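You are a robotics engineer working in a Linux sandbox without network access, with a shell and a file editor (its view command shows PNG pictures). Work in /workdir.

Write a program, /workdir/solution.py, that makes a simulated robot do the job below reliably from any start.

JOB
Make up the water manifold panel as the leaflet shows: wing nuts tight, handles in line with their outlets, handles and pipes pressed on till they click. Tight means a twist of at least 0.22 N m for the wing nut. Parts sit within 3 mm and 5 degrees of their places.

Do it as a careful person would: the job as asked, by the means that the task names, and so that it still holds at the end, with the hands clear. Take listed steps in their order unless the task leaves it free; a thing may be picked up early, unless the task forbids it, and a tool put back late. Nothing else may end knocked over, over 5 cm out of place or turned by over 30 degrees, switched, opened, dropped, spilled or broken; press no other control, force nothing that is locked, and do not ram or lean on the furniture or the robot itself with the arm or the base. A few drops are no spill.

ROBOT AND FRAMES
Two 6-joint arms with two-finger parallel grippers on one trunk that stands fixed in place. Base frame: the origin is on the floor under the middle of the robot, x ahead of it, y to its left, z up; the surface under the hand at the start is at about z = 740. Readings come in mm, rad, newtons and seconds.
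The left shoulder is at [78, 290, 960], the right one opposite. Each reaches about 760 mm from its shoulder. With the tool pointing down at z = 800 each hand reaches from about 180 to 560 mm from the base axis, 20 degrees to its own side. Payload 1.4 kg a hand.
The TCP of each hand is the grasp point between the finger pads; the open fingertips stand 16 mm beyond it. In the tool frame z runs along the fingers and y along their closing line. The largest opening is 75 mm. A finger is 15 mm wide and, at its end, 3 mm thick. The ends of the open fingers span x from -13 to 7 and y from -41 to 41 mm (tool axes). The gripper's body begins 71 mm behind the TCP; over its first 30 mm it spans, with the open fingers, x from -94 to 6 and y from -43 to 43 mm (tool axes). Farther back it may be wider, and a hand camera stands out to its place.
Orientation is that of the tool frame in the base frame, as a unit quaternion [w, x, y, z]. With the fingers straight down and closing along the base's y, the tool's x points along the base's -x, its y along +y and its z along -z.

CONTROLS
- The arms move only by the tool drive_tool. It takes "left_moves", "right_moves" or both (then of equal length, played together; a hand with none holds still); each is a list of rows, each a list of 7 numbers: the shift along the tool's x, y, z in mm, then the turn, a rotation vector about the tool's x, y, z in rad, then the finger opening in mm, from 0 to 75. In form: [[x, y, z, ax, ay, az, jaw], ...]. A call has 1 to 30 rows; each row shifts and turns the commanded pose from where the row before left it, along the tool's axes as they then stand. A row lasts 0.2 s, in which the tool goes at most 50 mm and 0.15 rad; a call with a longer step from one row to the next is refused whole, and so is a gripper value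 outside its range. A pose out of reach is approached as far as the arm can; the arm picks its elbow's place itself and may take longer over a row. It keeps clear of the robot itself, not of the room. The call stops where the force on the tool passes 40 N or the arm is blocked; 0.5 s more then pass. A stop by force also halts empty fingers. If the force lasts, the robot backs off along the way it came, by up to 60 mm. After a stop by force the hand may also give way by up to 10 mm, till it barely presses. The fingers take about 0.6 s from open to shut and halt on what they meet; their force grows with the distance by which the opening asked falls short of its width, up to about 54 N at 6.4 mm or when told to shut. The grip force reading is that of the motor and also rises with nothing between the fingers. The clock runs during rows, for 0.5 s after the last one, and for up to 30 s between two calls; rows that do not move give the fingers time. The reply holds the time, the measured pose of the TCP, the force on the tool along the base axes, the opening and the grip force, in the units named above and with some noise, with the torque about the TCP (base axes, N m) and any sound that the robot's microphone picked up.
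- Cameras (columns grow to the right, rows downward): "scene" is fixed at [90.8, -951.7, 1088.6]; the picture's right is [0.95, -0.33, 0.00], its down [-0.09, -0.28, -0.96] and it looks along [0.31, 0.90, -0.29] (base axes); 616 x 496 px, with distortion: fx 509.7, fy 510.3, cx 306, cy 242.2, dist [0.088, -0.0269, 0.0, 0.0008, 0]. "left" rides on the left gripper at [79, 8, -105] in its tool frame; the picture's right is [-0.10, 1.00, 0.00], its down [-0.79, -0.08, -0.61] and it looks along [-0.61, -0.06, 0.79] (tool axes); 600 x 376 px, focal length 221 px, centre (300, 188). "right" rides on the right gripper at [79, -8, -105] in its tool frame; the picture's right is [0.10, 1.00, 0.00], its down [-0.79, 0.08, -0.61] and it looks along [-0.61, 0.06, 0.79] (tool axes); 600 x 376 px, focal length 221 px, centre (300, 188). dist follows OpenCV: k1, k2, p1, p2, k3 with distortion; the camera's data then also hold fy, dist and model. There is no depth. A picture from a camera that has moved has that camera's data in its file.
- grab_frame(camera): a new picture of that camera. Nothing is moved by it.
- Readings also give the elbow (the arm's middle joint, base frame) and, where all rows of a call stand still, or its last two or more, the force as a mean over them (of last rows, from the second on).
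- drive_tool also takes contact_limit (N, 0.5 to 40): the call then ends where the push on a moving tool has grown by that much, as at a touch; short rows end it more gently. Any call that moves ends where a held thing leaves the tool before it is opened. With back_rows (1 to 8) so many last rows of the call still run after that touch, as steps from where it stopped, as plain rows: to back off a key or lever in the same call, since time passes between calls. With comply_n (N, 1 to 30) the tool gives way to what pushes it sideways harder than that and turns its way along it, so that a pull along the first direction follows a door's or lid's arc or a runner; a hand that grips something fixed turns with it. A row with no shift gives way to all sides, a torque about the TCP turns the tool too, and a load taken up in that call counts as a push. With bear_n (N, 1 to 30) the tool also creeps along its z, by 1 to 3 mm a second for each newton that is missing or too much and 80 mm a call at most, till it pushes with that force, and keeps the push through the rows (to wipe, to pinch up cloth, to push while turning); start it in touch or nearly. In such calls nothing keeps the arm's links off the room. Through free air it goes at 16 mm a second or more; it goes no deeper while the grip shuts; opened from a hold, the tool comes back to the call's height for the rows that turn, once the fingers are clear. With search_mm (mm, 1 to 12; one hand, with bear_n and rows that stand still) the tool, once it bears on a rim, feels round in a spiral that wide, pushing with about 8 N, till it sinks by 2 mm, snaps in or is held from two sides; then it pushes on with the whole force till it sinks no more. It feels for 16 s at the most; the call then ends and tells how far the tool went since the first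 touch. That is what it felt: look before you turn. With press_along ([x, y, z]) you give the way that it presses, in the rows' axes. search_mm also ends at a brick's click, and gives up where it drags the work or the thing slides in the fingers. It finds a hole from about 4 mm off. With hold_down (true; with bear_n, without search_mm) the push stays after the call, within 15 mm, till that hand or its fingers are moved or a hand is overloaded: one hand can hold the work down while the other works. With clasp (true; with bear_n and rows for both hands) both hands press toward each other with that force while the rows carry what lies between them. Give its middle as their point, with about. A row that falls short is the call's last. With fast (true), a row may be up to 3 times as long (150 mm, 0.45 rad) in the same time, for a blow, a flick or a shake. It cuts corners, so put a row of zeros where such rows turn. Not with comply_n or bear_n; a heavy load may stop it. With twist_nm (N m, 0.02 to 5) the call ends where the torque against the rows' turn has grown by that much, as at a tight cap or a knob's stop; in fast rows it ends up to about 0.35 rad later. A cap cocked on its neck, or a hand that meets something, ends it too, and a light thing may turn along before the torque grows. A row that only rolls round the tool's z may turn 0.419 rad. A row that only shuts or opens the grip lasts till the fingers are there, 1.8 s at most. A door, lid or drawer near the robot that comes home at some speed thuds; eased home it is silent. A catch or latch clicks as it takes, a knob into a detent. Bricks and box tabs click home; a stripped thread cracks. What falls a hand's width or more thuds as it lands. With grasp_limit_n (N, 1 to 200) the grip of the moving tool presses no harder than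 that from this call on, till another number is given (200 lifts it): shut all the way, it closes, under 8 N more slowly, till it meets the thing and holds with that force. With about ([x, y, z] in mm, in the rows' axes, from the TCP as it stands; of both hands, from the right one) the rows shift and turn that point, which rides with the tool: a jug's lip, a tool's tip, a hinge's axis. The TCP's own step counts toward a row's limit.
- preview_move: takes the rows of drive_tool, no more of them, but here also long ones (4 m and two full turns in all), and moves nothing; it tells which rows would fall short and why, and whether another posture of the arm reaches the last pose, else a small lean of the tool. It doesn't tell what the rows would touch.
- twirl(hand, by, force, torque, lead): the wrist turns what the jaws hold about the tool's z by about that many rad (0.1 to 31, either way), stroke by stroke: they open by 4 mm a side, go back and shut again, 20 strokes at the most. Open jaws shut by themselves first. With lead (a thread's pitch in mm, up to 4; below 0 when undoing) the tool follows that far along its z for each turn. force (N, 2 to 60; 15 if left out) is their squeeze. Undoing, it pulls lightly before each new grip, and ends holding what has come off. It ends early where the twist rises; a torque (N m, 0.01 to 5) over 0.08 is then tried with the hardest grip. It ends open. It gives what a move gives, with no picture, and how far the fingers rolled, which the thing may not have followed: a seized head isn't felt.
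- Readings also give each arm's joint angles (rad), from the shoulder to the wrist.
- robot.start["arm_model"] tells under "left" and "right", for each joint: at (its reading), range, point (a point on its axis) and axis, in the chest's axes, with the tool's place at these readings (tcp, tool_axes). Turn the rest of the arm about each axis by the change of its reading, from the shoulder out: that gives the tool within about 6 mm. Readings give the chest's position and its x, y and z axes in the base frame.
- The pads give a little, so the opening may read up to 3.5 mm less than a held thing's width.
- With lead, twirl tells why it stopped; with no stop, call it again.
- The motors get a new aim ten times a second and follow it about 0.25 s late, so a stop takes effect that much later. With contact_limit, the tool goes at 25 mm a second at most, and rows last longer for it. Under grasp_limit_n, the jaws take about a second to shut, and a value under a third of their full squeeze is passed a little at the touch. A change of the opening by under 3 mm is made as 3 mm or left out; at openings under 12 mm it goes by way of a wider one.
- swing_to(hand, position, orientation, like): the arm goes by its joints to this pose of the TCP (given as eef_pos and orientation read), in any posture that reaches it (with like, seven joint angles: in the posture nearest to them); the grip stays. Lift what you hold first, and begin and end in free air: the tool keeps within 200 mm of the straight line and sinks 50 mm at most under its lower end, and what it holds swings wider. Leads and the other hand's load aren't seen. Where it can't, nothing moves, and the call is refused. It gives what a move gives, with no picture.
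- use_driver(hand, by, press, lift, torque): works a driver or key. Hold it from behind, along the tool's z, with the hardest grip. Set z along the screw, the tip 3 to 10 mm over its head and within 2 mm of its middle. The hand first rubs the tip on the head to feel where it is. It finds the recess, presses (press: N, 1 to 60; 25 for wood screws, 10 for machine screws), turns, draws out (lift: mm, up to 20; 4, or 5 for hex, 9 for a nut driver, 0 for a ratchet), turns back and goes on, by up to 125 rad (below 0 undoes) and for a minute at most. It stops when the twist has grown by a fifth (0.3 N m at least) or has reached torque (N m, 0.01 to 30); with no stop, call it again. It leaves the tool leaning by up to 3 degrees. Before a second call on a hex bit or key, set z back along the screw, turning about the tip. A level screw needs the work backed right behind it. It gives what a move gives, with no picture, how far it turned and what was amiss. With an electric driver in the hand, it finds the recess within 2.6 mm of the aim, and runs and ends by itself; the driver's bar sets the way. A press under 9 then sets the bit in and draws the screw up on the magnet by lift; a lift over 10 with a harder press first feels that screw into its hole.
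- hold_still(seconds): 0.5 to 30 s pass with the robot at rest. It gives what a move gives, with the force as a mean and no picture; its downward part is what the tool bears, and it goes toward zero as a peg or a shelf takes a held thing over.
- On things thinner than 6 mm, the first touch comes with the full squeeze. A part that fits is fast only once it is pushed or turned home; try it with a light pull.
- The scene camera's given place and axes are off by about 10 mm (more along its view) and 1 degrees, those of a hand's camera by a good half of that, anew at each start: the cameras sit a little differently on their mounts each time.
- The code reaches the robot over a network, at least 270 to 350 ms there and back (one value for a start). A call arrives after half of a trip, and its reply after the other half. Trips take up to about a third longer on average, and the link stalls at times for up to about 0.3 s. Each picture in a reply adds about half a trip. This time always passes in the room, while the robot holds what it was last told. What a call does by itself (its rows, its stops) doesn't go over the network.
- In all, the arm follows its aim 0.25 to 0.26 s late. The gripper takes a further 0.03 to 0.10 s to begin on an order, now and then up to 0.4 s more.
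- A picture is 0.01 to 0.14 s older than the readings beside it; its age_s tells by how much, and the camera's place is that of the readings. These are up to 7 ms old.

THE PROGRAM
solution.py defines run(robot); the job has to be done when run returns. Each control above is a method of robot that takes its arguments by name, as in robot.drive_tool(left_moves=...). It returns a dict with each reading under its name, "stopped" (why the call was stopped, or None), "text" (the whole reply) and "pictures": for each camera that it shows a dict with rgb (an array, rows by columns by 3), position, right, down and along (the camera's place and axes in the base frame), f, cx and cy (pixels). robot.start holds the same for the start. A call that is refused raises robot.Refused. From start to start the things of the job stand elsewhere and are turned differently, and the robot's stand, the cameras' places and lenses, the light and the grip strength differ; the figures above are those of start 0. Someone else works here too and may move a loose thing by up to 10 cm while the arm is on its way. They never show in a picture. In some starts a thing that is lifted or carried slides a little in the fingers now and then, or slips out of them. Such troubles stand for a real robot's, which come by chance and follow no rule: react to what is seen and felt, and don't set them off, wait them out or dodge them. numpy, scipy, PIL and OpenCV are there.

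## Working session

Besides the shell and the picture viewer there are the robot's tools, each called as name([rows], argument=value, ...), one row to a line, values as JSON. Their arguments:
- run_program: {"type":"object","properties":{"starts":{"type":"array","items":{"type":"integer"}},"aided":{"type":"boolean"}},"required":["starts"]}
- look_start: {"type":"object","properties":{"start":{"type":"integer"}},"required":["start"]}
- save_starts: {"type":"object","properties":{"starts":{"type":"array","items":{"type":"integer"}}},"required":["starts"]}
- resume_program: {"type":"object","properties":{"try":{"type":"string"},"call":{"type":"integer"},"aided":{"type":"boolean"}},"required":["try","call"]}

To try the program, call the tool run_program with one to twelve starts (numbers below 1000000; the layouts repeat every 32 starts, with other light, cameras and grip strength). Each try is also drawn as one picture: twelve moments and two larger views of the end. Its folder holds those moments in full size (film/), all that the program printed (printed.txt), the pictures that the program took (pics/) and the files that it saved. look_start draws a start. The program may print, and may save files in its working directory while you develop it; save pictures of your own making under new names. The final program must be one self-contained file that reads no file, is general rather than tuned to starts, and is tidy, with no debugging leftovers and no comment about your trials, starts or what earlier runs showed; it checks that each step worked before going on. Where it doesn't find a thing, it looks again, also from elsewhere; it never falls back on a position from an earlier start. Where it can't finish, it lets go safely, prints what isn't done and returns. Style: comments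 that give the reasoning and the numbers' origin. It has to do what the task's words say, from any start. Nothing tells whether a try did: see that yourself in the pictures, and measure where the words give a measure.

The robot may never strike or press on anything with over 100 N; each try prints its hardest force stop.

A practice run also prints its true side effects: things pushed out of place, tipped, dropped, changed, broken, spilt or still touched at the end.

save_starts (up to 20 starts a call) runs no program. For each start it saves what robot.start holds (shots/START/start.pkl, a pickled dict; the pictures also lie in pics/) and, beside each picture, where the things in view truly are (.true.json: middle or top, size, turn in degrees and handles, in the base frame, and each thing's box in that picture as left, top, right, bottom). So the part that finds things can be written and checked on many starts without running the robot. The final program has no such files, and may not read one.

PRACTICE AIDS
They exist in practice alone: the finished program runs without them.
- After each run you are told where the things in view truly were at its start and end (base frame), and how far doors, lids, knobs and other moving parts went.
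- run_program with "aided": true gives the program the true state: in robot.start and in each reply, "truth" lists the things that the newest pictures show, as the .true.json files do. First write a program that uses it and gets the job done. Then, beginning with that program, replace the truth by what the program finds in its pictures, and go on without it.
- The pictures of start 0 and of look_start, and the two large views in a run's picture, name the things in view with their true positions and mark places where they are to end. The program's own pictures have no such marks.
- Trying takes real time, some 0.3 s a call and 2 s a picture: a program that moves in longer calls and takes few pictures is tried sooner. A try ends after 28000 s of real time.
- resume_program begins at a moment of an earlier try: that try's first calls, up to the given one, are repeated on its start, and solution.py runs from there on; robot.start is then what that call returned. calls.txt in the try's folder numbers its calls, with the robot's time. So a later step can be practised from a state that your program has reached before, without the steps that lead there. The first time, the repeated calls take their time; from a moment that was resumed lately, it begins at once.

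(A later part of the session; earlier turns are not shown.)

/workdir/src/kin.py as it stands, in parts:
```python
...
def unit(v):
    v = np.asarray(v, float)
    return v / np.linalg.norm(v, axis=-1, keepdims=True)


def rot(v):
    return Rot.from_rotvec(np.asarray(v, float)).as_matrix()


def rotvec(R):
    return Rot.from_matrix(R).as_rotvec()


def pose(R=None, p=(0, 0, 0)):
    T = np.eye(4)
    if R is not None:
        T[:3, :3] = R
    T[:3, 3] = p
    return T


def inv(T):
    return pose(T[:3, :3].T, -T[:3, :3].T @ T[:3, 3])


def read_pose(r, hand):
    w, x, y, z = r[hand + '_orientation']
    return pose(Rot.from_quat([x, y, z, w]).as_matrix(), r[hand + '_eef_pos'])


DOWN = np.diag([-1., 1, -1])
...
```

View /workdir/view/a.png

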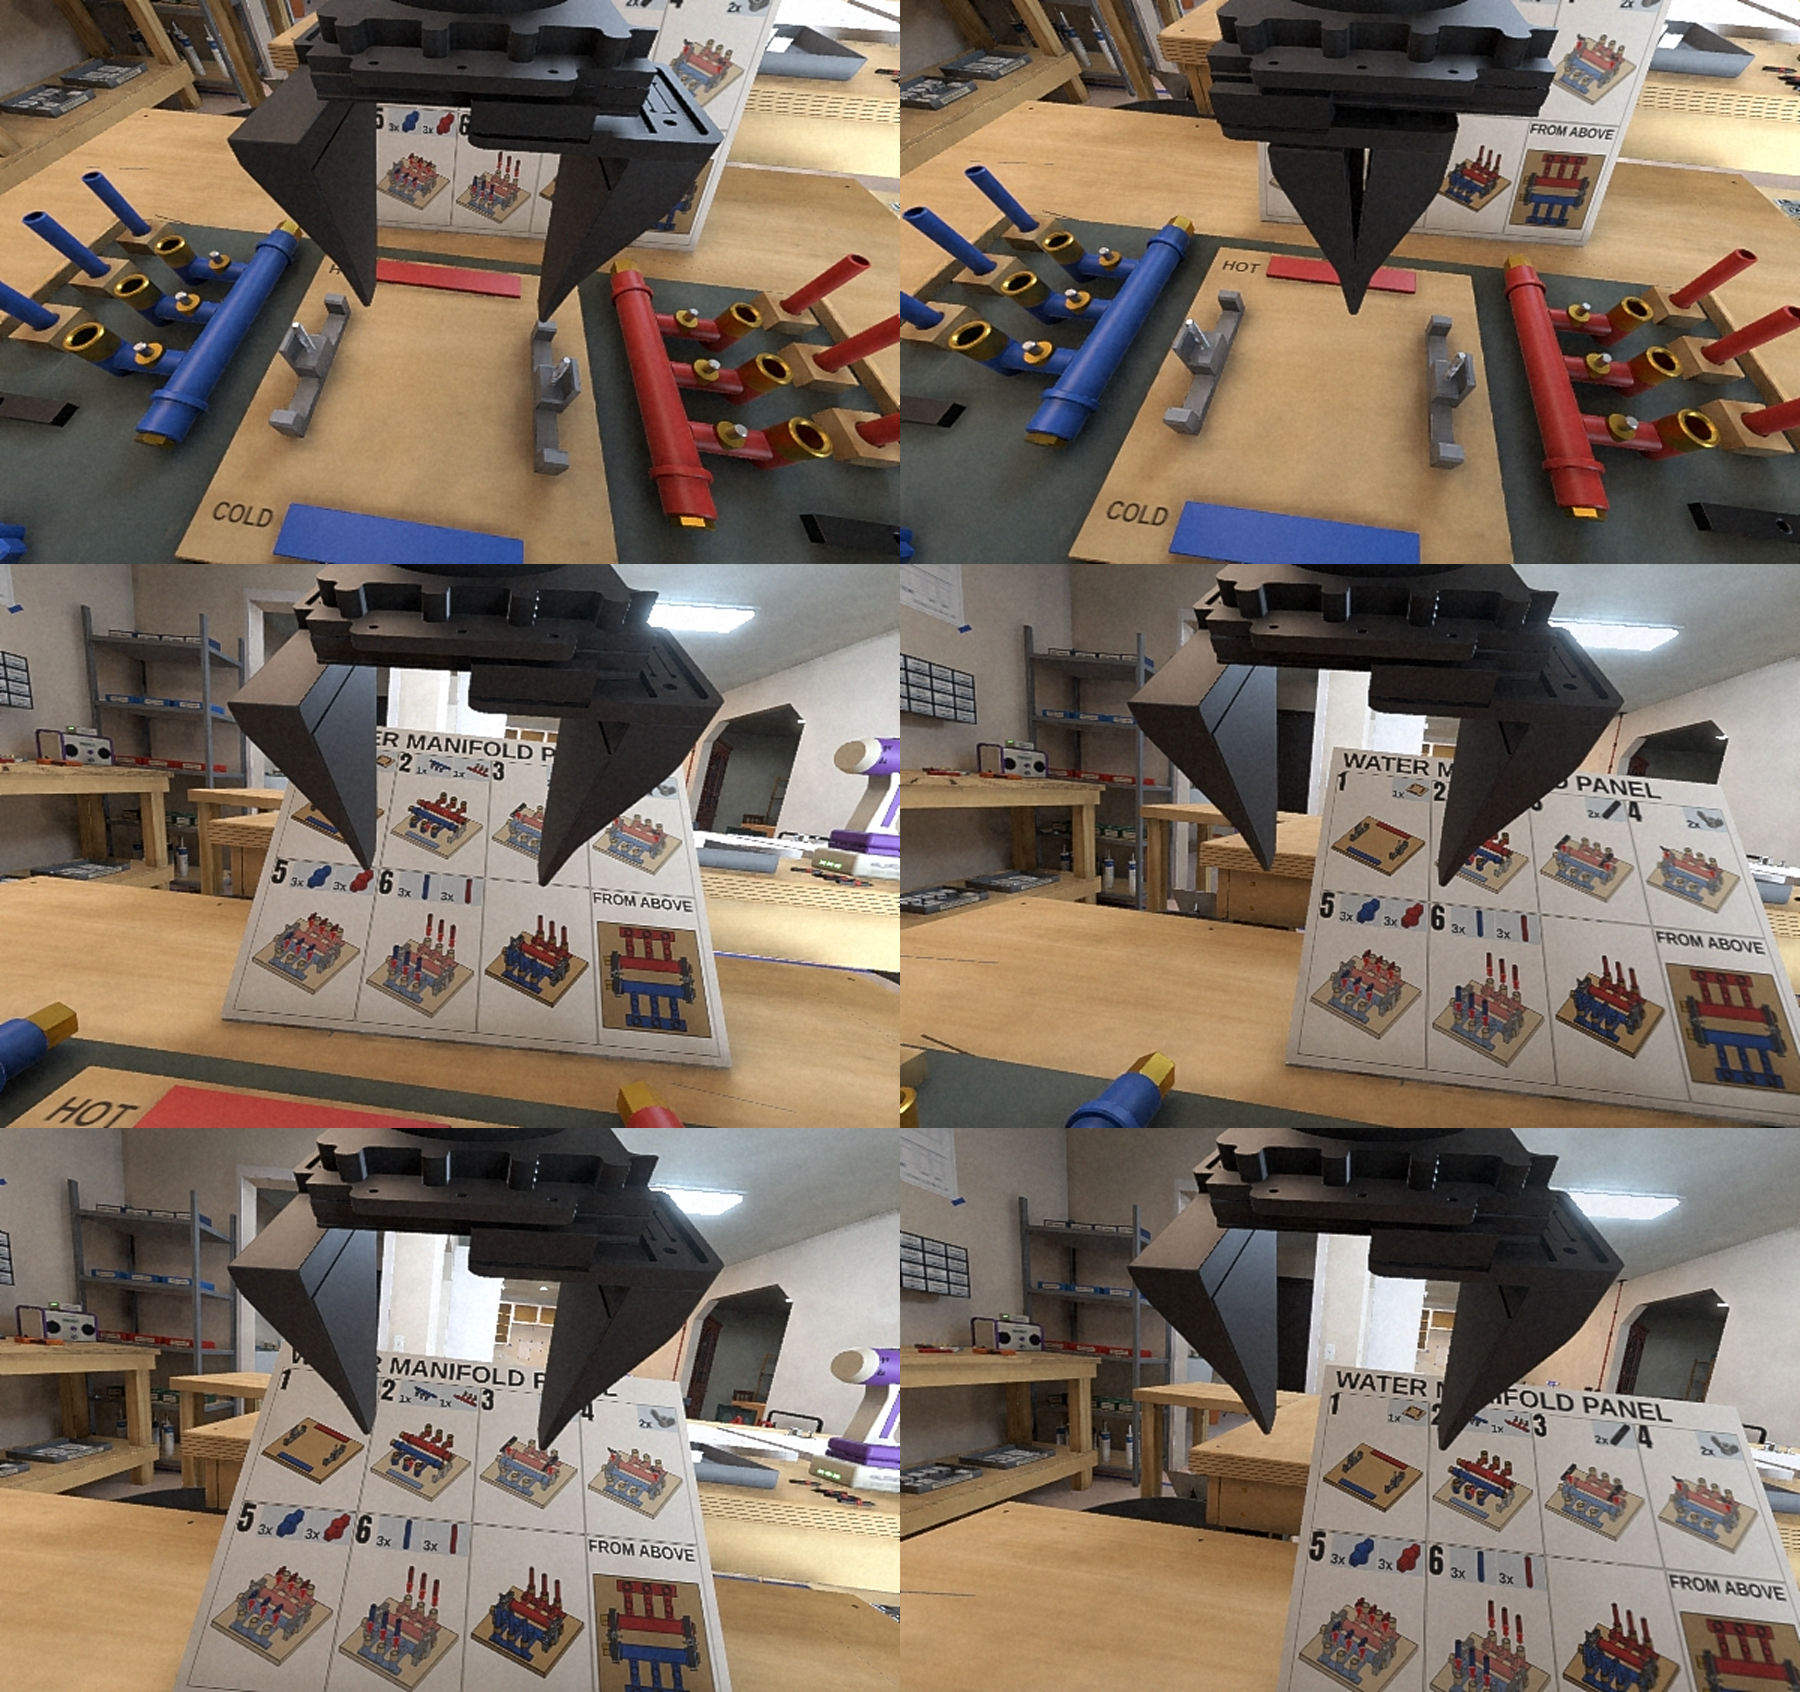

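```bash
cd /workdir; grep '^dt' runs/003_start0/printed.txt | sed -n 4,25p | cut -c8-100
cat >> src/kin.py <<'E'
UP = np.array([0., 0, 1])


def spin(axis, angle):
    """Rotation matrices about one unit axis (Rodrigues), for any shape of angles."""
    K = np.cross(np.eye(3), axis)
    a = np.asarray(angle, float)[..., None, None]
    return np.eye(3) + np.sin(a) * K + (1 - np.cos(a)) * (K @ K)


class Chain:
    """One arm's nominal kinematics, from robot.start['arm_model']."""
    REAL = [0, 1, 3, 4, 5, 6]   # the model's third joint has no range

    def __init__(self, start, hand):
        m = start['arm_model'][hand]
        chest = np.array(start['chest position'], float)
        self.at = np.array(m['at'])[self.REAL]
        self.lo, self.hi = np.array(m['range'])[self.REAL].T
        self.point = np.array(m['point'])[self.REAL] + chest
        self.axis = unit(np.array(m['axis'])[self.REAL])
        self.home = pose(Rot.from_matrix(np.array(m['tool_axes']).T).as_matrix(), m['tcp'] + chest)
        P, A = self.point, self.axis
        wrist = P[5] + A[5] * ((P[4] - P[5]) @ A[5])
        self.wrist = (inv(self.home) @ np.append(wrist, 1))[:3]
        self.links = np.linalg.norm([P[2] - P[1], P[3] - P[2], wrist - P[3]], axis=1)
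        self.shoulder = np.linalg.norm((P[1] - P[0])[:2]), P[1, 2]
        radial = np.cross(A[1], UP)
        self.sense = np.sign([A[0, 2], 1, 1, 1, A[4] @ radial, A[5] @ self.home[:3, 2]])
        self.zero = self.at - self.sense * self._angles(self.home)[0]

    def frames(self, q):
        """The motion of each link from the model's posture, for joint angles (..., 6)."""
        q = np.asarray(q, float)
        T, out = np.eye(4), []
        for j in range(6):
            S = np.zeros(q.shape[:-1] + (4, 4))
            S[..., :3, :3] = R = spin(self.axis[j], q[..., j] - self.at[j])
            S[..., :3, 3] = self.point[j] - R @ self.point[j]
            S[..., 3, 3] = 1
            T = T @ S
            out.append(T)
        return out

    def fk(self, q):
        return self.frames(q)[-1] @ self.home

    def _angles(self, T):
        R, p = T[..., :3, :3], T[..., :3, 3]
        w = p + R @ self.wrist - self.point[0] * [1, 1, 0]
        az = np.arctan2(w[..., 1], w[..., 0])
        out = np.stack([np.cos(az), np.sin(az), 0 * az], -1)
        side = np.cross(UP, out)
        sx, sy, sz = np.moveaxis(np.einsum('...i,...ij->...j', side, R), -1, 0)
        pitch = np.pi - np.arctan2((R[..., 2] * out).sum(-1), -R[..., 2, 2])
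        a, b, c = self.links
        r = np.hypot(w[..., 0], w[..., 1]) - self.shoulder[0] - c * np.sin(pitch)
        h = w[..., 2] - self.shoulder[1] - c * np.cos(pitch)
        span = np.hypot(r, h)
        bend = np.arccos(np.clip((span ** 2 - a * a - b * b) / (2 * a * b), -1, 1))
        lift = np.arctan2(r, h) - np.arctan2(b * np.sin(bend), a + b * np.cos(bend))
        q = [az, lift, bend, pitch - lift - bend, np.arcsin(np.clip(sz, -1, 1)), np.arctan2(sx, sy)]
        return np.stack(q, -1), a + b - span

    def ik(self, T):
        """Joint angles for tool poses (..., 4, 4), and the room left to the nearest limit in rad.

        The stretched elbow counts as a limit, at 100 mm of spare reach to the radian."""
        q, spare = self._angles(T)
        q = self.zero + self.sense * q
        return q, np.minimum(np.minimum(q - self.lo, self.hi - q).min(-1), spare / 100)
E
python3 - <<'E'
import sys,pickle; sys.path.insert(0,'src')
from kin import *
for s in (0,5,9):
  d=pickle.load(open(f'shots/{s}/start.pkl','rb'))
  for h in ('left','right'):
    c=Chain(d,h); print(c.wrist.round(1),c.links.round(1),c.shoulder,c.sense,c.zero.round(3), d[h+'_eef_pos'],d['chest position'])
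    q=np.random.uniform([-1,0,.5,0,.8,-2],[1,1.3,2,1.4,2.3,2],(1000,6))
    q2,m=c.ik(c.fk(q)); print(np.median(abs(q2-q),0).round(4), np.median(np.linalg.norm((c.fk(q2)-c.fk(q))[:,:3,3],axis=1)))
    p=d['pictures'][h]; C=pose(np.array([p['right'],p['down'],p['along']]).T,p['position']); M=inv(read_pose(d,h))@C
    print('  mount',M[:3,3].round(1),M[:3,:3].T.round(3).tolist(),p['f'],p['cx'],p['cy'],p.get('dist'),p['rgb'].shape)
for s in range(32):
    if s==14: continue
    d=pickle.load(open(f'shots/{s}/start.pkl','rb')); o=[]
    for h in ('left','right'):
        p=d['pictures'][h]; C=pose(np.array([p['right'],p['down'],p['along']]).T,p['position']); M=inv(read_pose(d,h))@C
        o+=[M[:3,3].round(0),M[:3,2].round(2),p['f'],np.round(d[h+'_eef_pos'])]
    if s%3==0: print(s,*o)
E
```

```text
 4.4 [257.8, -462.0, 992.9] [-0.005, 0.006, 1.0, -0.001] [1.3, -1.6, 2.6] [] None
 5.4 [256.8, -461.8, 991.6] [-0.007, 0.006, 1.0, 0.0] [3.4, -2.4, 1.3] [] None
 6.5 [257.0, -461.8, 990.8] [-0.007, 0.006, 1.0, 0.0] [2.7, -1.9, 2.7] [] None
 7.6 [257.1, -461.7, 991.0] [-0.007, 0.006, 1.0, 0.0] [-1.5, 0.4, -3.2] [] None
 8.6 [257.4, -461.8, 991.3] [-0.006, 0.006, 1.0, -0.001] [-2.0, 1.7, -3.1] [] None
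 9.7 [257.7, -461.9, 991.7] [-0.005, 0.006, 1.0, -0.001] [-0.5, 0.2, -3.6] [] None
 10.8 [258.3, -461.7, 992.6] [-0.004, 0.005, 1.0, -0.002] [-0.5, 0.1, -2.9] [] None
 11.8 [258.7, -462.3, 993.8] [-0.003, 0.005, 1.0, -0.003] [-2.9, 0.9, -3.6] [] None
 12.9 [258.2, -462.2, 994.8] [-0.004, 0.006, 1.0, -0.002] [-1.9, 0.8, -1.7] [] None
 14.0 [258.3, -462.4, 994.8] [-0.003, 0.006, 1.0, -0.003] [-2.3, 0.8, -0.9] [] None
 15.0 [258.4, -462.4, 994.8] [-0.003, 0.006, 1.0, -0.003] [-2.0, 0.8, -1.0] [] None
 16.1 [258.4, -462.5, 994.6] [-0.003, 0.006, 1.0, -0.003] [-0.3, -0.4, 1.1] [] None
 17.2 [257.9, -461.4, 993.6] [-0.006, 0.005, 1.0, -0.001] [3.2, -2.2, 1.7] [] None
 18.2 [257.7, -460.7, 993.3] [-0.006, 0.004, 1.0, -0.001] [3.3, -4.2, 2.7] [] None
 19.3 [258.0, -459.3, 992.9] [-0.007, 0.002, 1.0, 0.0] [4.2, -3.3, 2.2] [] None
 20.4 [257.8, -458.8, 992.8] [-0.007, 0.002, 1.0, 0.0] [3.9, -4.0, 2.3] [] None
 21.4 [258.1, -457.2, 993.5] [-0.006, 0.001, 1.0, -0.001] [4.0, -3.9, 1.0] [] None
 22.5 [257.6, -458.1, 993.4] [-0.006, 0.003, 1.0, -0.001] [2.8, -1.4, 0.5] [] None
 23.6 [257.4, -458.6, 993.3] [-0.006, 0.004, 1.0, -0.001] [-2.0, 2.9, -1.8] [] None
 24.7 [257.9, -458.9, 993.4] [-0.006, 0.004, 1.0, -0.001] [-3.9, 2.9, -2.5] [] None
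 25.7 [257.6, -459.7, 993.1] [-0.005, 0.005, 1.0, -0.001] [-0.3, 0.9, 0.9] [] None
 26.8 [258.1, -461.1, 993.6] [-0.005, 0.007, 1.0, -0.001] [-3.5, 3.0, -2.2] [] None
[-4.400e+01 -1.000e-01 -1.663e+02] [264.  252.2  74. ] (np.float64(20.047942537826682), np.float64(960.0)) [-1.  1.  1.  1.  1. -1.] [-0.     0.     0.24  -0.24   1.571 -0.   ] [302.4, 144.9, 994.5] [-0.1, -0.1, 960.0]
[0.     0.0001 0.0001 0.0001 0.     0.0001] 0.03533618497836234
  mount [  79.2    8.7 -104.6] [[-0.098, 0.995, -0.0], [-0.788, -0.078, -0.61], [-0.607, -0.06, 0.792]] 220.9 300.0 188.0 None (376, 600, 3)
[ -44.     0.  -166.3] [263.9 252.2  74.1] (np.float64(20.05243127403759), np.float64(960.0)) [ 1.  1.  1.  1. -1.  1.] [ 0.    -0.     0.24  -0.24   1.571  0.   ] [258.1, -462.0, 993.3] [-0.1, -0.1, 960.0]
[0.     0.     0.0001 0.0002 0.     0.    ] 0.04416835170848481
  mount [  78.6   -7.8 -106. ] [[0.098, 0.995, -0.002], [-0.788, 0.077, -0.61], [-0.607, 0.061, 0.792]] 220.9 300.0 188.0 None (376, 600, 3)
[-4.400e+01 -1.000e-01 -1.663e+02] [264.  252.3  73.9] (np.float64(20.002499843769527), np.float64(960.0)) [-1.  1.  1.  1.  1. -1.] [-0.     0.     0.24  -0.24   1.571  0.   ] [314.9, 111.7, 995.9] [0.0, 0.0, 960.0]
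[0.     0.     0.0001 0.0001 0.     0.    ] 0.018755393548614014
  mount [  80.     8.6 -104.3] [[-0.097, 0.995, 0.0], [-0.788, -0.076, -0.612], [-0.609, -0.059, 0.791]] 220.9 300.0 188.0 None (376, 600, 3)
[ -44.    -0.  -166.2] [264.  252.3  74.1] (np.float64(20.012496096189484), np.float64(960.0)) [ 1.  1.  1.  1. -1.  1.] [ 0.     0.     0.24  -0.24   1.571  0.   ] [237.4, -488.2, 1027.4] [0.0, 0.0, 960.0]
[0.     0.     0.0001 0.0002 0.     0.    ] 0.03446758384873554
  mount [  79.    -7.  -105.7] [[0.098, 0.995, -0.0], [-0.787, 0.077, -0.612], [-0.609, 0.06, 0.791]] 220.9 300.0 188.0 None (376, 600, 3)
[ -44.    -0.  -166.3] [264.1 252.2  74. ] (np.float64(19.982242116439288), np.float64(960.0)) [-1.  1.  1.  1.  1. -1.] [-0.     0.     0.24  -0.24   1.571  0.   ] [308.4, 133.5, 994.2] [-0.1, -0.1, 960.0]
[0.     0.     0.0001 0.0001 0.     0.    ] 0.02759903975993576
  mount [  80.3    8.5 -104.7] [[-0.097, 0.995, 0.001], [-0.788, -0.076, -0.612], [-0.609, -0.06, 0.791]] 220.9 300.0 188.0 None (376, 600, 3)
[ -44.    -0.  -166.3] [264.  252.2  74. ] (np.float64(19.996999774966245), np.float64(960.0)) [ 1.  1.  1.  1. -1.  1.] [ 0.     0.     0.24  -0.24   1.571  0.   ] [265.3, -449.0, 992.2] [-0.1, -0.1, 960.0]
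[0.     0.     0.0001 0.0001 0.     0.    ] 0.038461299313083674
  mount [  78.9   -7.2 -106.2] [[0.096, 0.995, 0.001], [-0.788, 0.077, -0.61], [-0.608, 0.058, 0.792]] 220.9 300.0 188.0 None (376, 600, 3)
0 [  79.    9. -105.] [-0.61 -0.06  0.79] 220.9 [302. 145. 994.] [  79.   -8. -106.] [-0.61  0.06  0.79] 220.9 [ 258. -462.  993.]
3 [  80.    7. -105.] [-0.61 -0.06  0.79] 220.9 [270.  47. 994.] [  80.   -7. -106.] [-0.61  0.06  0.79] 220.9 [ 317. -240. 1026.]
6 [  78.    7. -105.] [-0.61 -0.06  0.79] 220.9 [318. 234. 994.] [  79.   -8. -106.] [-0.61  0.06  0.79] 220.9 [ 280. -430.  993.]
9 [  80.    9. -105.] [-0.61 -0.06  0.79] 220.9 [308. 134. 994.] [  79.   -7. -106.] [-0.61  0.06  0.79] 220.9 [ 265. -449.  992.]
12 [  78.    8. -105.] [-0.61 -0.06  0.79] 220.9 [296. 399. 991.] [  79.   -9. -105.] [-0.61  0.06  0.79] 220.9 [ 208. -512. 1021.]
15 [  78.    8. -105.] [-0.61 -0.06  0.79] 220.9 [264. 450. 990.] [  79.   -8. -105.] [-0.61  0.06  0.79] 220.9 [ 254. -470.  994.]
18 [  80.    7. -105.] [-0.61 -0.06  0.79] 220.9 [286. 422. 992.] [  80.   -7. -105.] [-0.61  0.06  0.79] 220.9 [ 228. -494.  994.]
21 [  80.    9. -105.] [-0.61 -0.06  0.79] 220.9 [327. 280. 994.] [  78.   -7. -106.] [-0.61  0.06  0.79] 220.9 [ 291. -411.  992.]
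24 [  79.    6. -104.] [-0.61 -0.06  0.79] 220.9 [284. 428. 992.] [  80.   -8. -106.] [-0.61  0.06  0.79] 220.9 [ 231. -490. 1028.]
27 [  79.    9. -105.] [-0.61 -0.06  0.79] 220.9 [ 321.  233. 1019.] [  79.   -8. -106.] [-0.61  0.06  0.79] 220.9 [ 287. -421.  994.]
30 [  81.    8. -104.] [-0.61 -0.06  0.79] 220.9 [293. 164. 995.] [  79.   -7. -106.] [-0.61  0.06  0.79] 220.9 [ 269. -448.  993.]
```

```bash
cd /workdir; cat > exp/common.py <<'E'

import time, pickle
HULL=np.array([[x,y,16] for x in(-13,7) for y in(-41,41)]+[[x,y,z] for x in(-94,6) for y in(-55,55) for z in(-71,-101)]+[[95,y,z] for y in(-25,25) for z in(-90,-125)]+[[-150,0,-160]],float)
def tool(az,lean,roll=0):
    "fingers lean toward azimuth az by lean; yaw of the hand = az+roll"
    return rot(UP*az)@rot([0,-lean,0])@rot(UP*roll)@DOWN
class Arm:
    def __init__(s,robot,hand,log):
        s.robot,s.hand,s.log=robot,hand,log; st=robot.start
        s.chain=Chain(st,hand); s.cmd=read_pose(st,hand); s.jaw=st[hand+'_opening']; s.r=st
        p=st['pictures'][hand]; s.mount=inv(s.cmd)@pose(np.array([p['right'],p['down'],p['along']]).T,p['position'])
    @property
    def T(s): return read_pose(s.r,s.hand)
    def path(s,Ts,**k):
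        rows=[]
        for T in Ts:
            d=inv(s.cmd)@T; rows.append([float(x) for x in (*d[:3,3],*rotvec(d[:3,:3]),s.jaw)]); s.cmd=T
        for i in range(0,len(rows),30):
            s.r=s.robot.drive_tool(**{s.hand+'_moves':rows[i:i+30]},**k)
            if s.r['stopped']: print('STOP',s.r['stopped']); break
        return s.r
    def joint(s,T):
        a,b=s.chain.ik(s.cmd)[0],s.chain.ik(T)[0]
        for n in range(1,200):
            Ts=s.chain.fk(np.linspace(a,b,n+1)); Ts[-1]=T
            if all(np.linalg.norm(d[:3,3])<45 and np.linalg.norm(rotvec(d[:3,:3]))<.14 for d in (inv(Ts[i])@Ts[i+1] for i in range(n))): break
        return list(Ts[1:])
    def line(s,B,step=30,turn=.12,**k):
        A=s.cmd; rv=rotvec(A[:3,:3].T@B[:3,:3]); d=B[:3,3]-A[:3,3]
        n=int(max(1,np.ceil(np.linalg.norm(d)/step),np.ceil(np.linalg.norm(rv)/turn)))
        return s.path([pose(A[:3,:3]@rot(rv*i/n),A[:3,3]+d*i/n) for i in range(1,n+1)]+[B]*k.pop('rest',2),**k)
    def snap(s,tag='',cam=None):
        g=s.robot.grab_frame(camera=cam or s.hand)
        s.log.append(dict(hand=s.hand,cam=cam or s.hand,tag=tag,r={k:v for k,v in s.r.items() if k not in('pictures','text')},pic=g['pictures'][cam or s.hand],cmd=s.cmd,truth=g.get('truth')))
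def low(T): return (HULL@T[:3,:3].T+T[:3,3])[:,2].min()
E
cat > exp/collect.py <<'E'
def run(robot):
    log=[]; rng=np.random.default_rng(1); tr=robot.start['truth']
    arms={h:Arm(robot,h,log) for h in('left','right')}
    P=np.array([t['centre'] for t in tr if 'panel' in t['name']][0])
    def views(a,c,n,dist,zmin,tag):
        L=[]
        for _ in range(200000):
            R=tool(rng.uniform(-np.pi,np.pi),rng.uniform(0,.8),rng.uniform(-np.pi,np.pi))
            ray=unit([(rng.uniform(200,400)-300)/221,(rng.uniform(50,130)-188)/221,1])
            p=c-R@(a.mount[:3,:3]@ray*rng.uniform(*dist)+a.mount[:3,3]); T=pose(R,p)
            if low(T)>zmin and p[0]>230 and (HULL@R.T+p)[:,0].min()>170 and (HULL@R.T+p)[:,0].max()<P[0]+240 and a.chain.ik(T)[1]>.12: L.append(T)
            if len(L)==n: break
        print(tag,len(L))
        while L:
            q=a.chain.ik(a.cmd)[0]; T=L.pop(int(np.argmin([np.linalg.norm(a.chain.ik(t)[0]-q) for t in L])))
            Ts=a.joint(T); 
            lo=min(low(t) for t in Ts)
            if lo<zmin-8:
                k=np.sin(np.linspace(0,np.pi,len(Ts)+1)[1:]); Ts=[pose(t[:3,:3],t[:3,3]+UP*(zmin-lo)*kk) for t,kk in zip(Ts,k)]
                if a.chain.ik(np.array(Ts))[1].min()<0: continue
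            old=a.cmd
            try: a.path(Ts+[T,T])
            except robot.Refused as e: print(e); a.cmd=old; continue
            e=np.linalg.norm(a.T[:3,3]-T[:3,3])
            if e>10: print('off',e,a.r['text'][-300:]); a.cmd=a.T
            a.snap(tag)
    for h in('left','right'):
        a=arms[h]; home=a.cmd; a.snap('start')
        for j in(50,25,0): a.jaw=j; a.path([a.cmd]); a.snap('jaw')
        side=1 if h=='left' else -1
        for t in tr:
            c=np.array(t['centre'])
            if 'panel' in t['name']: continue
            if (c[1]-P[1])*side>0:
                views(a,c,12 if 'manifold' in t['name'] else 2 if 'pipe' in t['name'] else 4,(150,260),868,t['name'])
        views(a,P-[0,0,20],14,(200,350),868,'panel')
        views(a,P+[0,85,0],6,(130,220),865,'saddle')
        if h=='right': views(a,P+[0,-85,0],6,(130,220),865,'saddle')
        a.path(a.joint(pose(DOWN,[280,side*420,990])))
    pickle.dump(dict(log=log,start=robot.start),open('log.pkl','wb'))
E
cat src/kin.py exp/common.py exp/collect.py > solution.py
```

```text
(no output)
```

run_program(starts=[0,16], aided=true)

```text
start 0: the program ran to its end; ended at 392 s after 244 calls; force stops 0; side effects: none; picture: runs/004_start0/film.png
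truly, at the start (base frame, mm): manifold panel middle [440.0, -133.0, 796.0], turned -90.0 degrees; hot manifold middle [482.0, -356.0, 779.0], turned -180.0 degrees; clamp bar middle [379.0, -464.0, 760.0], turned 0.0 degrees; cold manifold middle [480.0, 89.0, 779.0], turned 0.0 degrees; clamp bar middle [377.0, 196.0, 760.0], turned 0.0 degrees; wing nut middle [326.0, -352.0, 761.0], turned 35.0 degrees; red valve handle middle [288.0, -493.0, 763.0], turned -154.0 degrees; red pipe stub middle [566.0, -478.0, 799.0], turned -90.0 degrees; red valve handle middle [236.0, -397.0, 749.0], turned 44.0 degrees; red pipe stub middle [506.0, -478.0, 799.0], turned -90.0 degrees; red valve handle middle [331.0, -436.0, 763.0], turned 102.0 degrees; red pipe stub middle [446.0, -478.0, 799.0], turned -90.0 degrees; wing nut middle [328.0, 210.0, 761.0], turned 30.0 degrees; blue valve handle middle [265.0, -8.0, 748.0], turned 0.0 degrees; blue pipe stub middle [564.0, 212.0, 799.0], turned -90.0 degrees; blue valve handle middle [264.0, 206.0, 748.0], turned 44.0 degrees
truly, at the end (base frame, mm): manifold panel middle [440.0, -133.0, 796.0], turned -90.0 degrees; hot manifold middle [482.0, -356.0, 779.0], turned -180.0 degrees; clamp bar middle [379.0, -464.0, 760.0], turned 0.0 degrees; cold manifold middle [480.0, 89.0, 779.0], turned 0.0 degrees; clamp bar middle [377.0, 196.0, 760.0], turned 0.0 degrees; wing nut middle [326.0, -352.0, 761.0], turned 35.0 degrees; red valve handle middle [288.0, -493.0, 763.0], turned -154.0 degrees; red pipe stub middle [566.0, -478.0, 799.0], turned -90.0 degrees; red valve handle middle [236.0, -397.0, 749.0], turned 44.0 degrees; red pipe stub middle [506.0, -478.0, 799.0], turned -90.0 degrees; red valve handle middle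 [331.0, -436.0, 763.0], turned 102.0 degrees; red pipe stub middle [446.0, -478.0, 799.0], turned -90.0 degrees; wing nut middle [328.0, 210.0, 761.0], turned 30.0 degrees; blue valve handle middle [265.0, -8.0, 748.0], turned 0.0 degrees; blue pipe stub middle [564.0, 212.0, 799.0], turned -90.0 degrees; blue valve handle middle [264.0, 206.0, 748.0], turned 44.0 degrees
cold manifold 12
clamp bar 4
wing nut 4
blue valve handle 4
blue pipe stub 2
blue valve handle 4
panel 14
saddle 6
hot manifold 12
clamp bar 4
wing nut 4
red valve handle 4
red pipe stub 2
red valve handle 4
red pipe stub 2
red valve handle 4
red pipe stub 2
panel 14
saddle 6
saddle 6

start 16: the program ran to its end; ended at 356 s after 245 calls; force stops 0; side effects: none; picture: runs/004_start16/film.png
truly, at the start (base frame, mm): manifold panel middle [391.0, -97.0, 796.0], turned -90.0 degrees; hot manifold middle [431.0, -320.0, 779.0], turned 180.0 degrees; clamp bar middle [327.0, -427.0, 760.0], turned 0.0 degrees; cold manifold middle [434.0, 125.0, 779.0], turned 0.0 degrees; clamp bar middle [331.0, 233.0, 760.0], turned 0.0 degrees; wing nut middle [272.0, -420.0, 761.0], turned 14.0 degrees; red valve handle middle [231.0, -253.0, 763.0], turned 165.0 degrees; red pipe stub middle [514.0, -443.0, 799.0], turned -90.0 degrees; red valve handle middle [258.0, -309.0, 763.0], turned -47.0 degrees; red pipe stub middle [454.0, -443.0, 799.0], turned -90.0 degrees; red valve handle middle [261.0, -387.0, 763.0], turned -90.0 degrees; red pipe stub middle [394.0, -442.0, 799.0], turned -90.0 degrees; wing nut middle [268.0, 258.0, 764.0], turned -90.0 degrees; blue valve handle middle [209.0, -40.0, 748.0], turned 141.0 degrees; blue pipe stub middle [518.0, 247.0, 799.0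], turned -90.0 degrees; blue valve handle middle [232.0, 100.0, 763.0], turned 155.0 degrees
truly, at the end (base frame, mm): manifold panel middle [391.0, -97.0, 796.0], turned -90.0 degrees; hot manifold middle [431.0, -320.0, 779.0], turned 180.0 degrees; clamp bar middle [327.0, -427.0, 760.0], turned 0.0 degrees; cold manifold middle [434.0, 125.0, 779.0], turned 0.0 degrees; clamp bar middle [331.0, 233.0, 760.0], turned 0.0 degrees; wing nut middle [272.0, -420.0, 761.0], turned 14.0 degrees; red valve handle middle [231.0, -253.0, 763.0], turned 165.0 degrees; red pipe stub middle [514.0, -443.0, 799.0], turned -90.0 degrees; red valve handle middle [258.0, -309.0, 763.0], turned -47.0 degrees; red pipe stub middle [454.0, -443.0, 799.0], turned -90.0 degrees; red valve handle middle [261.0, -387.0, 763.0], turned -90.0 degrees; red pipe stub middle [394.0, -442.0, 799.0], turned -90.0 degrees; wing nut middle [268.0, 258.0, 764.0], turned -90.0 degrees; blue valve handle middle [209.0, -40.0, 748.0], turned 141.0 degrees; blue pipe stub middle [518.0, 247.0, 799.0], turned -90.0 degrees; blue valve handle middle [232.0, 100.0, 763.0], turned 155.0 degrees
xes: [[1.0, 0.0, 0.0], [0.0, 1.0, 0.0], [0.0, 0.0, 1.0]]
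off 70.54085241769802 pening: 75.0
right_grasp_force: 0.0
right_joint angles: [0.538, 0.271, 0.0, 1.459, 1.41, 1.58, 0.534]
right_elbow: [138.1, -254.0, 1214.1]
left joints allow a turn about the tool's z of: [0.0, -1.222]
chest position: [-0.0, -0.0, 959.9]
chest axes: [[1.0, 0.0, 0.0], [0.0, 1.0, 0.0], [0.0, 0.0, 1.0]]
off 94.03966999849894 pening: 75.0
right_grasp_force: 0.0
right_joint angles: [0.538, 0.271, 0.0, 1.459, 1.41, 1.58, 0.534]
right_elbow: [138.1, -254.0, 1214.1]
left joints allow a turn about the tool's z of: [0.0, -1.222]
chest position: [-0.0, -0.0, 959.9]
chest axes: [[1.0, 0.0, 0.0], [0.0, 1.0, 0.0], [0.0, 0.0, 1.0]]
off 75.14948280340214 pening: 75.0
right_grasp_force: 0.1
right_joint angles: [0.538, 0.271, 0.0, 1.459, 1.41, 1.58, 0.534]
right_elbow: [138.1, -254.0, 1214.1]
left joints allow a turn about the tool's z of: [0.0, -1.222]
chest position: [-0.0, -0.0, 959.9]
chest axes: [[1.0, 0.0, 0.0], [0.0, 1.0, 0.0], [0.0, 0.0, 1.0]]
off 27.706484293247666 pening: 75.0
right_grasp_force: 0.1
right_joint angles: [0.538, 0.271, 0.0, 1.459, 1.41, 1.58, 0.534]
right_elbow: [138.1, -254.0, 1214.1]
left joints allow a turn about the tool's z of: [0.0, -1.222]
chest position: [-0.0, -0.0, 959.9]
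chest axes: [[1.0, 0.0, 0.0], [0.0, 1.0, 0.0], [0.0, 0.0, 1.0]]
saddle 6
off 26.203863251155877 pening: 75.0
right_grasp_force: 0.1
right_joint angles: [0.538, 0.271, 0.0, 1.459, 1.41, 1.578, 0.534]
right_elbow: [138.1, -254.0, 1214.1]
left joints allow a turn about the tool's z of: [0.0, -1.92]
chest position: [-0.0, -0.0, 959.9]
chest axes: [[1.0, 0.0, 0.0], [0.0, 1.0, 0.0], [0.0, 0.0, 1.0]]
off 61.30794901865959 pening: 75.0
right_grasp_force: 0.0
right_joint angles: [0.538, 0.271, 0.0, 1.459, 1.41, 1.578, 0.534]
right_elbow: [138.1, -254.0, 1214.1]
left joints allow a turn about the tool's z of: [0.0, -1.92]
chest position: [-0.0, -0.0, 959.9]
chest axes: [[1.0, 0.0, 0.0], [0.0, 1.0, 0.0], [0.0, 0.0, 1.0]]
off 62.44314588978998 pening: 75.0
right_grasp_force: 0.0
right_joint angles: [0.538, 0.271, 0.0, 1.459, 1.41, 1.578, 0.534]
right_elbow: [138.1, -254.0, 1214.1]
left joints allow a turn about the tool's z of: [0.0, -1.92]
chest position: [-0.0, -0.0, 959.9]
chest axes: [[1.0, 0.0, 0.0], [0.0, 1.0, 0.0], [0.0, 0.0, 1.0]]
hot manifold 12
clamp bar 4
wing nut 4
red valve handle 4
red pipe stub 2
red valve handle 4
red pipe stub 2
red valve handle 4
red pipe stub 2
panel 14
saddle 6
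saddle 6
```

```bash
cd /workdir
cat > tools/crops.py <<'E'
import pickle,sys,cv2,numpy as np
def grid(ims,n):
    while len(ims)%n: ims.append(ims[0]*0)
    return np.vstack([np.hstack(ims[i:i+n]) for i in range(0,len(ims),n)])
if __name__=='__main__':
    L=pickle.load(open(sys.argv[1],'rb'))['log']
    ims=[]
    for i,e in enumerate(L):
        if any(k in e['tag'] for k in sys.argv[2].split(',')):
            im=cv2.resize(e['pic']['rgb'][199::-1,459:139:-1,::-1],None,fx=1.2,fy=1.2,interpolation=cv2.INTER_CUBIC); cv2.putText(im,str(i),(3,18),0,.6,(0,255,0),2); ims.append(im)
    cv2.imwrite('view/a.png',grid(ims[:30],5))
E
python3 tools/crops.py runs/004_start0/log.pkl nut,saddle
```

```text
(no output)
```

View /workdir/view/a.png

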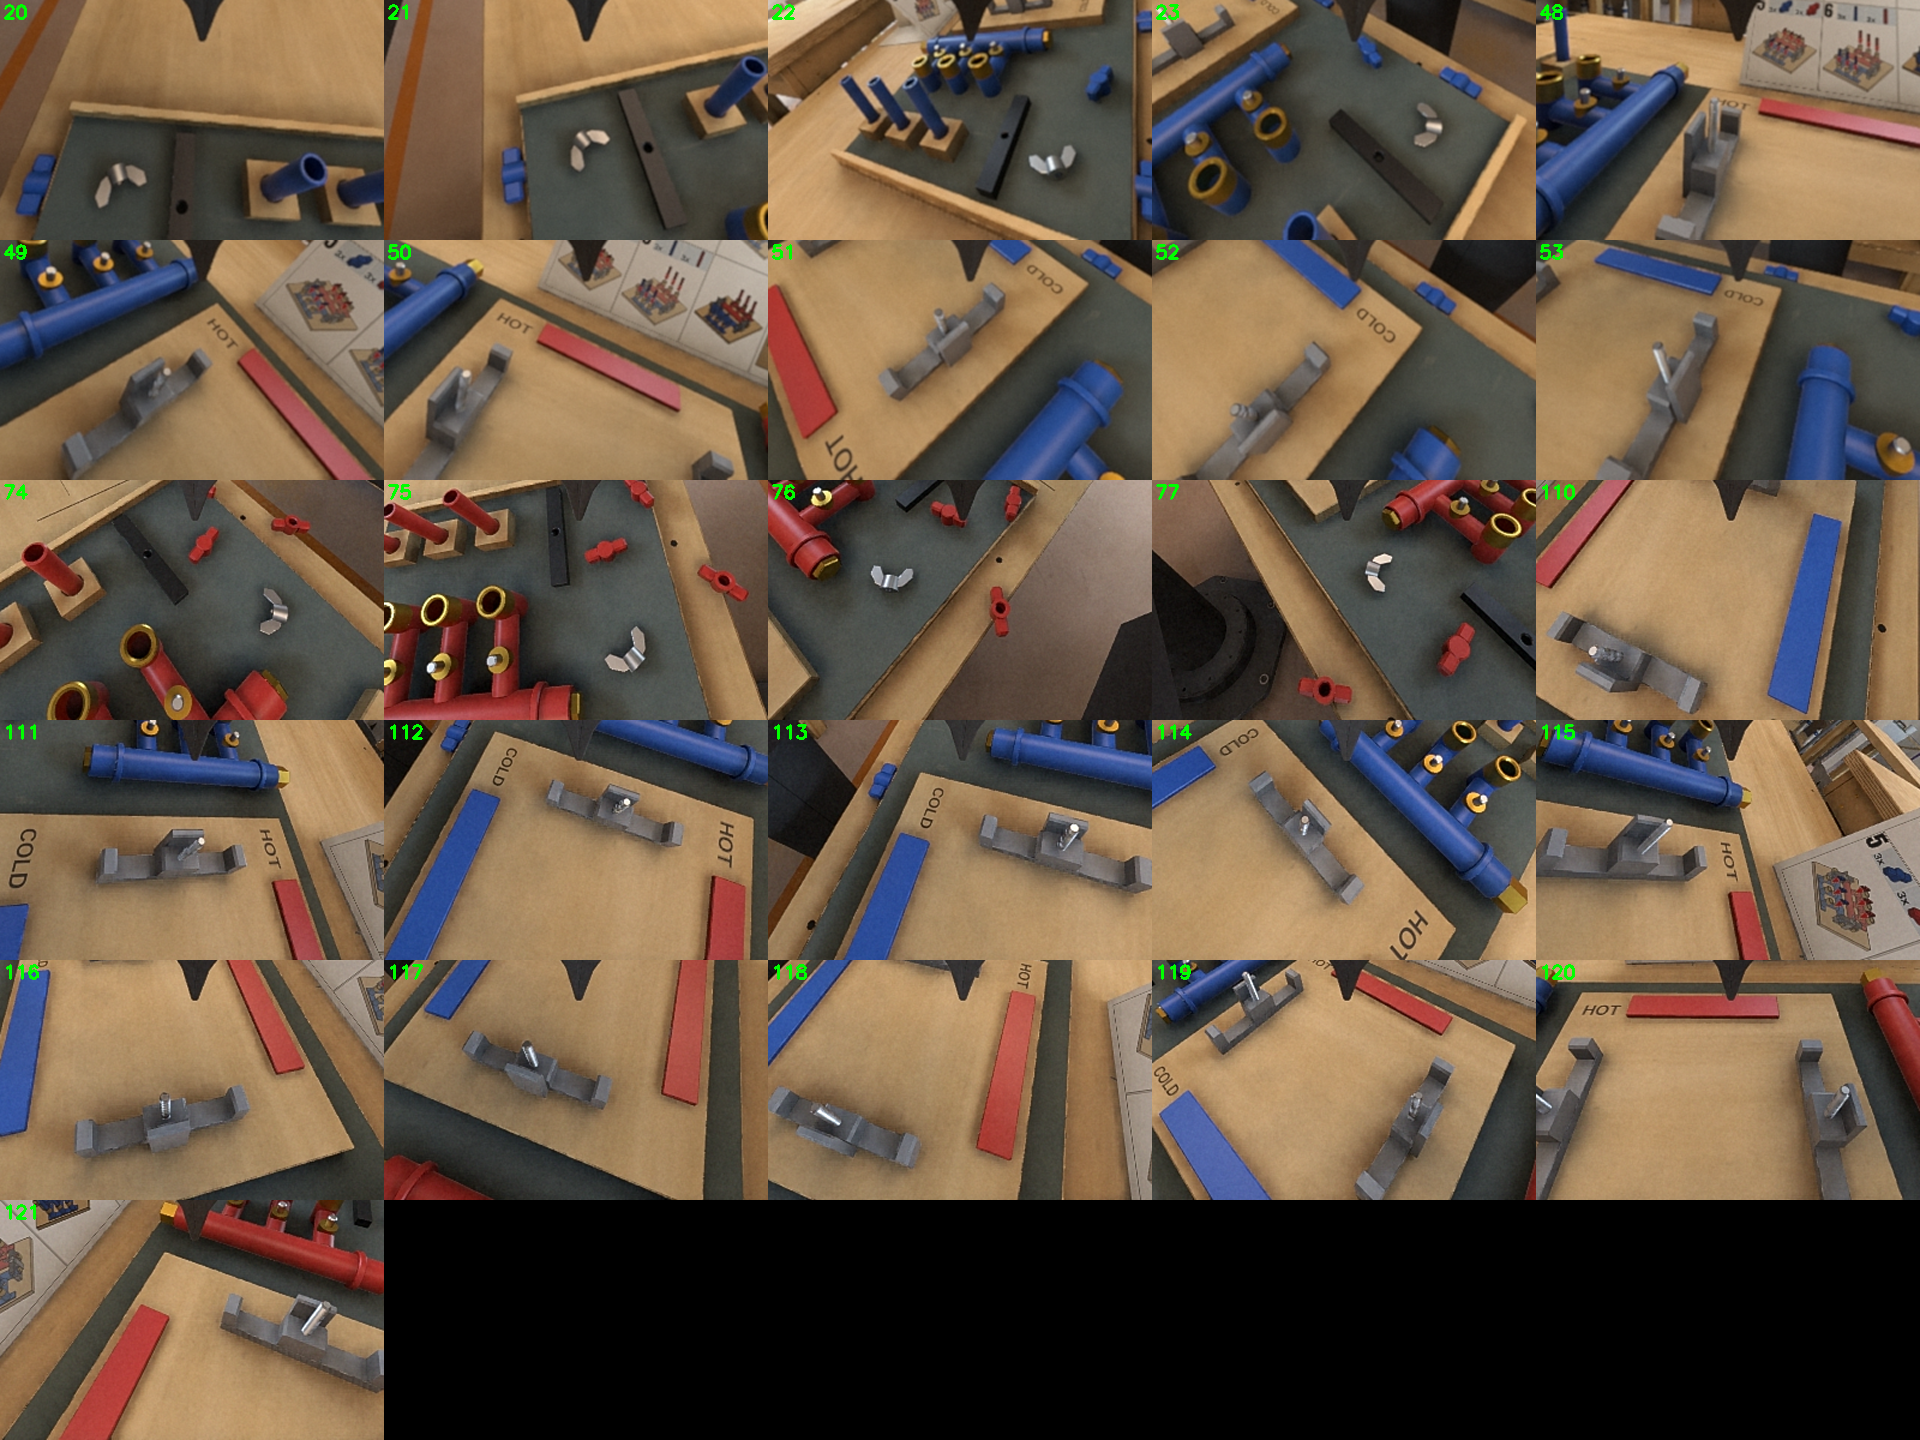

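```bash
cd /workdir; cat > tools/sfm.py <<'E'
import sys,pickle,cv2,os; sys.path.insert(0,'src')
from kin import *
from scipy.optimize import least_squares
run=sys.argv[1]
D=pickle.load(open(f'runs/{run}/log.pkl','rb')); L=[e for e in D['log'] if e['r'][e['hand']+'_opening']<3]; st=D['start']
ch={h:Chain(st,h) for h in('left','right')}
def camT(p): return pose(Rot.from_matrix(np.array([p['right'],p['down'],p['along']]).T).as_matrix(),p['position'])
mount={h:inv(read_pose(st,h))@camT(st['pictures'][h]) for h in ch}
hands=np.array([e['hand'] for e in L])
Q=np.array([ch[e['hand']].ik(camT(e['pic'])@inv(mount[e['hand']]))[0] for e in L])
Qr=np.array([np.array(e['r'][e['hand']+'_joint angles'])[Chain.REAL] for e in L])
print('q from picture - read',np.abs(Q-Qr).mean(0).round(4),np.abs(Q-Qr).max(0).round(4))
f=f'runs/{run}/matches.pkl'
if not os.path.exists(f):
    sift=cv2.SIFT_create(1500,contrastThreshold=0.015); F=[]
    mask=np.full((376,600),255,np.uint8); cv2.fillPoly(mask,[np.array([[280,155],[320,155],[440,290],[440,376],[160,376],[160,290]])],0)
    for e in L:
        k,d=sift.detectAndCompute(cv2.cvtColor(e['pic']['rgb'],cv2.COLOR_RGB2GRAY),mask)
        F.append((np.array([p.pt for p in k]),np.sqrt(d/d.sum(1,keepdims=True))))
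    M=[]
    for i in range(len(L)):
        for j in range(i):
            S=F[i][1]@F[j][1].T; b=S.argmax(1); s=np.partition(S,-2,1)[:,-2:]
            ok=((1-s[:,1])<.55*(1-s[:,0]))&(S.argmax(0)[b]==np.arange(len(b)))
            if ok.sum()<15: continue
            a=np.nonzero(ok)[0]; b=b[ok]
            E,m=cv2.findEssentialMat(F[i][0][a],F[j][0][b],220.9,(299.5,187.5),cv2.RANSAC,.999,.8)
            m=m.ravel()>0
            if m.sum()>=15: M+=[(i,j,x,y) for x,y in zip(a[m],b[m])]
    pickle.dump(([x[0] for x in F],np.array(M)),open(f,'wb'))
K,M=pickle.load(open(f,'rb')); print(len(M))
ray=lambda uv:np.c_[(uv-.25-[299.5,187.5])/220.9,np.ones(len(uv))]
ra=unit(ray(np.array([K[i][a] for i,j,a,b in M]))); rb=unit(ray(np.array([K[j][b] for i,j,a,b in M])))
def torque(c,q):
    Fr=c.frames(q); P=[(Fr[j]@np.append(c.point[j],1))[...,:3] for j in range(6)]; A=[Fr[j][...,:3,:3]@c.axis[j] for j in range(6)]
    T=Fr[5]@c.home
    ms=[(1,(P[1]+P[2])/2,1.47),(2,(P[2]+P[3])/2,.98),(3,P[4],.47),(4,P[5],.4),(5,(T@[-40,0,-95,1])[...,:3],.7)]
    return np.stack([sum((np.cross(p-P[j],[0,0,-9.81e-3*m])*A[j]).sum(-1) for l,p,m in ms if l>=j) for j in range(6)],-1)
tau=np.zeros_like(Q)
for h in ch: tau[hands==h]=torque(ch[h],Q[hands==h])
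def cams(x):
    C=np.zeros((len(L),4,4))
    for h,p in zip(ch,x.reshape(2,-1)):
        m=hands==h
        C[m]=ch[h].fk(Q[m]+p[:6]+p[6:12]*tau[m])@mount[h]@pose(rot(p[12:15]),p[15:18])
    return C
sig=np.tile([.03]*6+[.01]*6+[.01]*3+[4]*3,2)
def epi(C):
    a=np.einsum('nij,nj->ni',C[M[:,0],:3,:3],ra); b=np.einsum('nij,nj->ni',C[M[:,1],:3,:3],rb); t=unit(C[M[:,0],:3,3]-C[M[:,1],:3,3])
    return 221*(np.cross(t,a)*b).sum(1)/np.sqrt((np.cross(t,a)**2+np.cross(t,b)**2).sum(1))
x=np.zeros(36)
for s in(10,3,1):
    x=least_squares(lambda x:np.r_[epi(cams(x*sig)),x*.5],x,loss='cauchy',f_scale=s,max_nfev=15).x
    print(s,np.median(abs(epi(cams(x*sig)))))
np.set_printoptions(suppress=True,linewidth=200,precision=4)
print((x*sig).reshape(6,6))
pickle.dump(dict(C=cams(x*sig),Q=Q,tau=tau,hands=hands,mount=mount),open(f'runs/{run}/cams.pkl','wb'))
E
time python3 tools/sfm.py 004_start0; python3 tools/sfm.py 004_start16
```

```text
q from picture - read [0.0022 0.0029 0.0042 0.0025 0.0022 0.0025] [0.0068 0.0134 0.0239 0.0093 0.0051 0.0098]
36207
10 0.36744279713164096
3 0.34630214314920005
1 0.34034574550633434
[[ 0.0147  0.0221 -0.0175 -0.0329  0.001  -0.0275]
 [-0.      0.0001  0.0021  0.0033  0.0167 -0.1251]
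 [-0.0075  0.     -0.0003  4.9507 -1.3718  0.39  ]
 [-0.0014  0.0113  0.011  -0.0082  0.0274 -0.0084]
 [-0.      0.0006 -0.0009  0.0125  0.0225 -0.0875]
 [-0.0078 -0.0051 -0.0084  2.8    -3.0559 -4.9299]]
q from picture - read [0.0015 0.0018 0.0025 0.0015 0.0012 0.002 ] [0.005  0.0075 0.0122 0.0084 0.0064 0.0136]
96704
10 0.36607106281819846
3 0.3344608226180795
1 0.3276657002331306
[[-0.0326 -0.0177  0.0144  0.0202 -0.0035  0.0063]
 [-0.      0.0013 -0.0015  0.0132  0.0222  0.093 ]
 [ 0.0056 -0.0011  0.0009 -3.1468 -3.1683  3.0431]
 [ 0.0304 -0.0087 -0.0124 -0.0331  0.0019  0.0741]
 [-0.      0.001   0.0012  0.0073  0.0201  0.0715]
 [-0.002  -0.001   0.004  -0.4129 -1.9649 -2.7017]]
real	1m29.171s
user	2m44.792s
sys	0m1.174s
```

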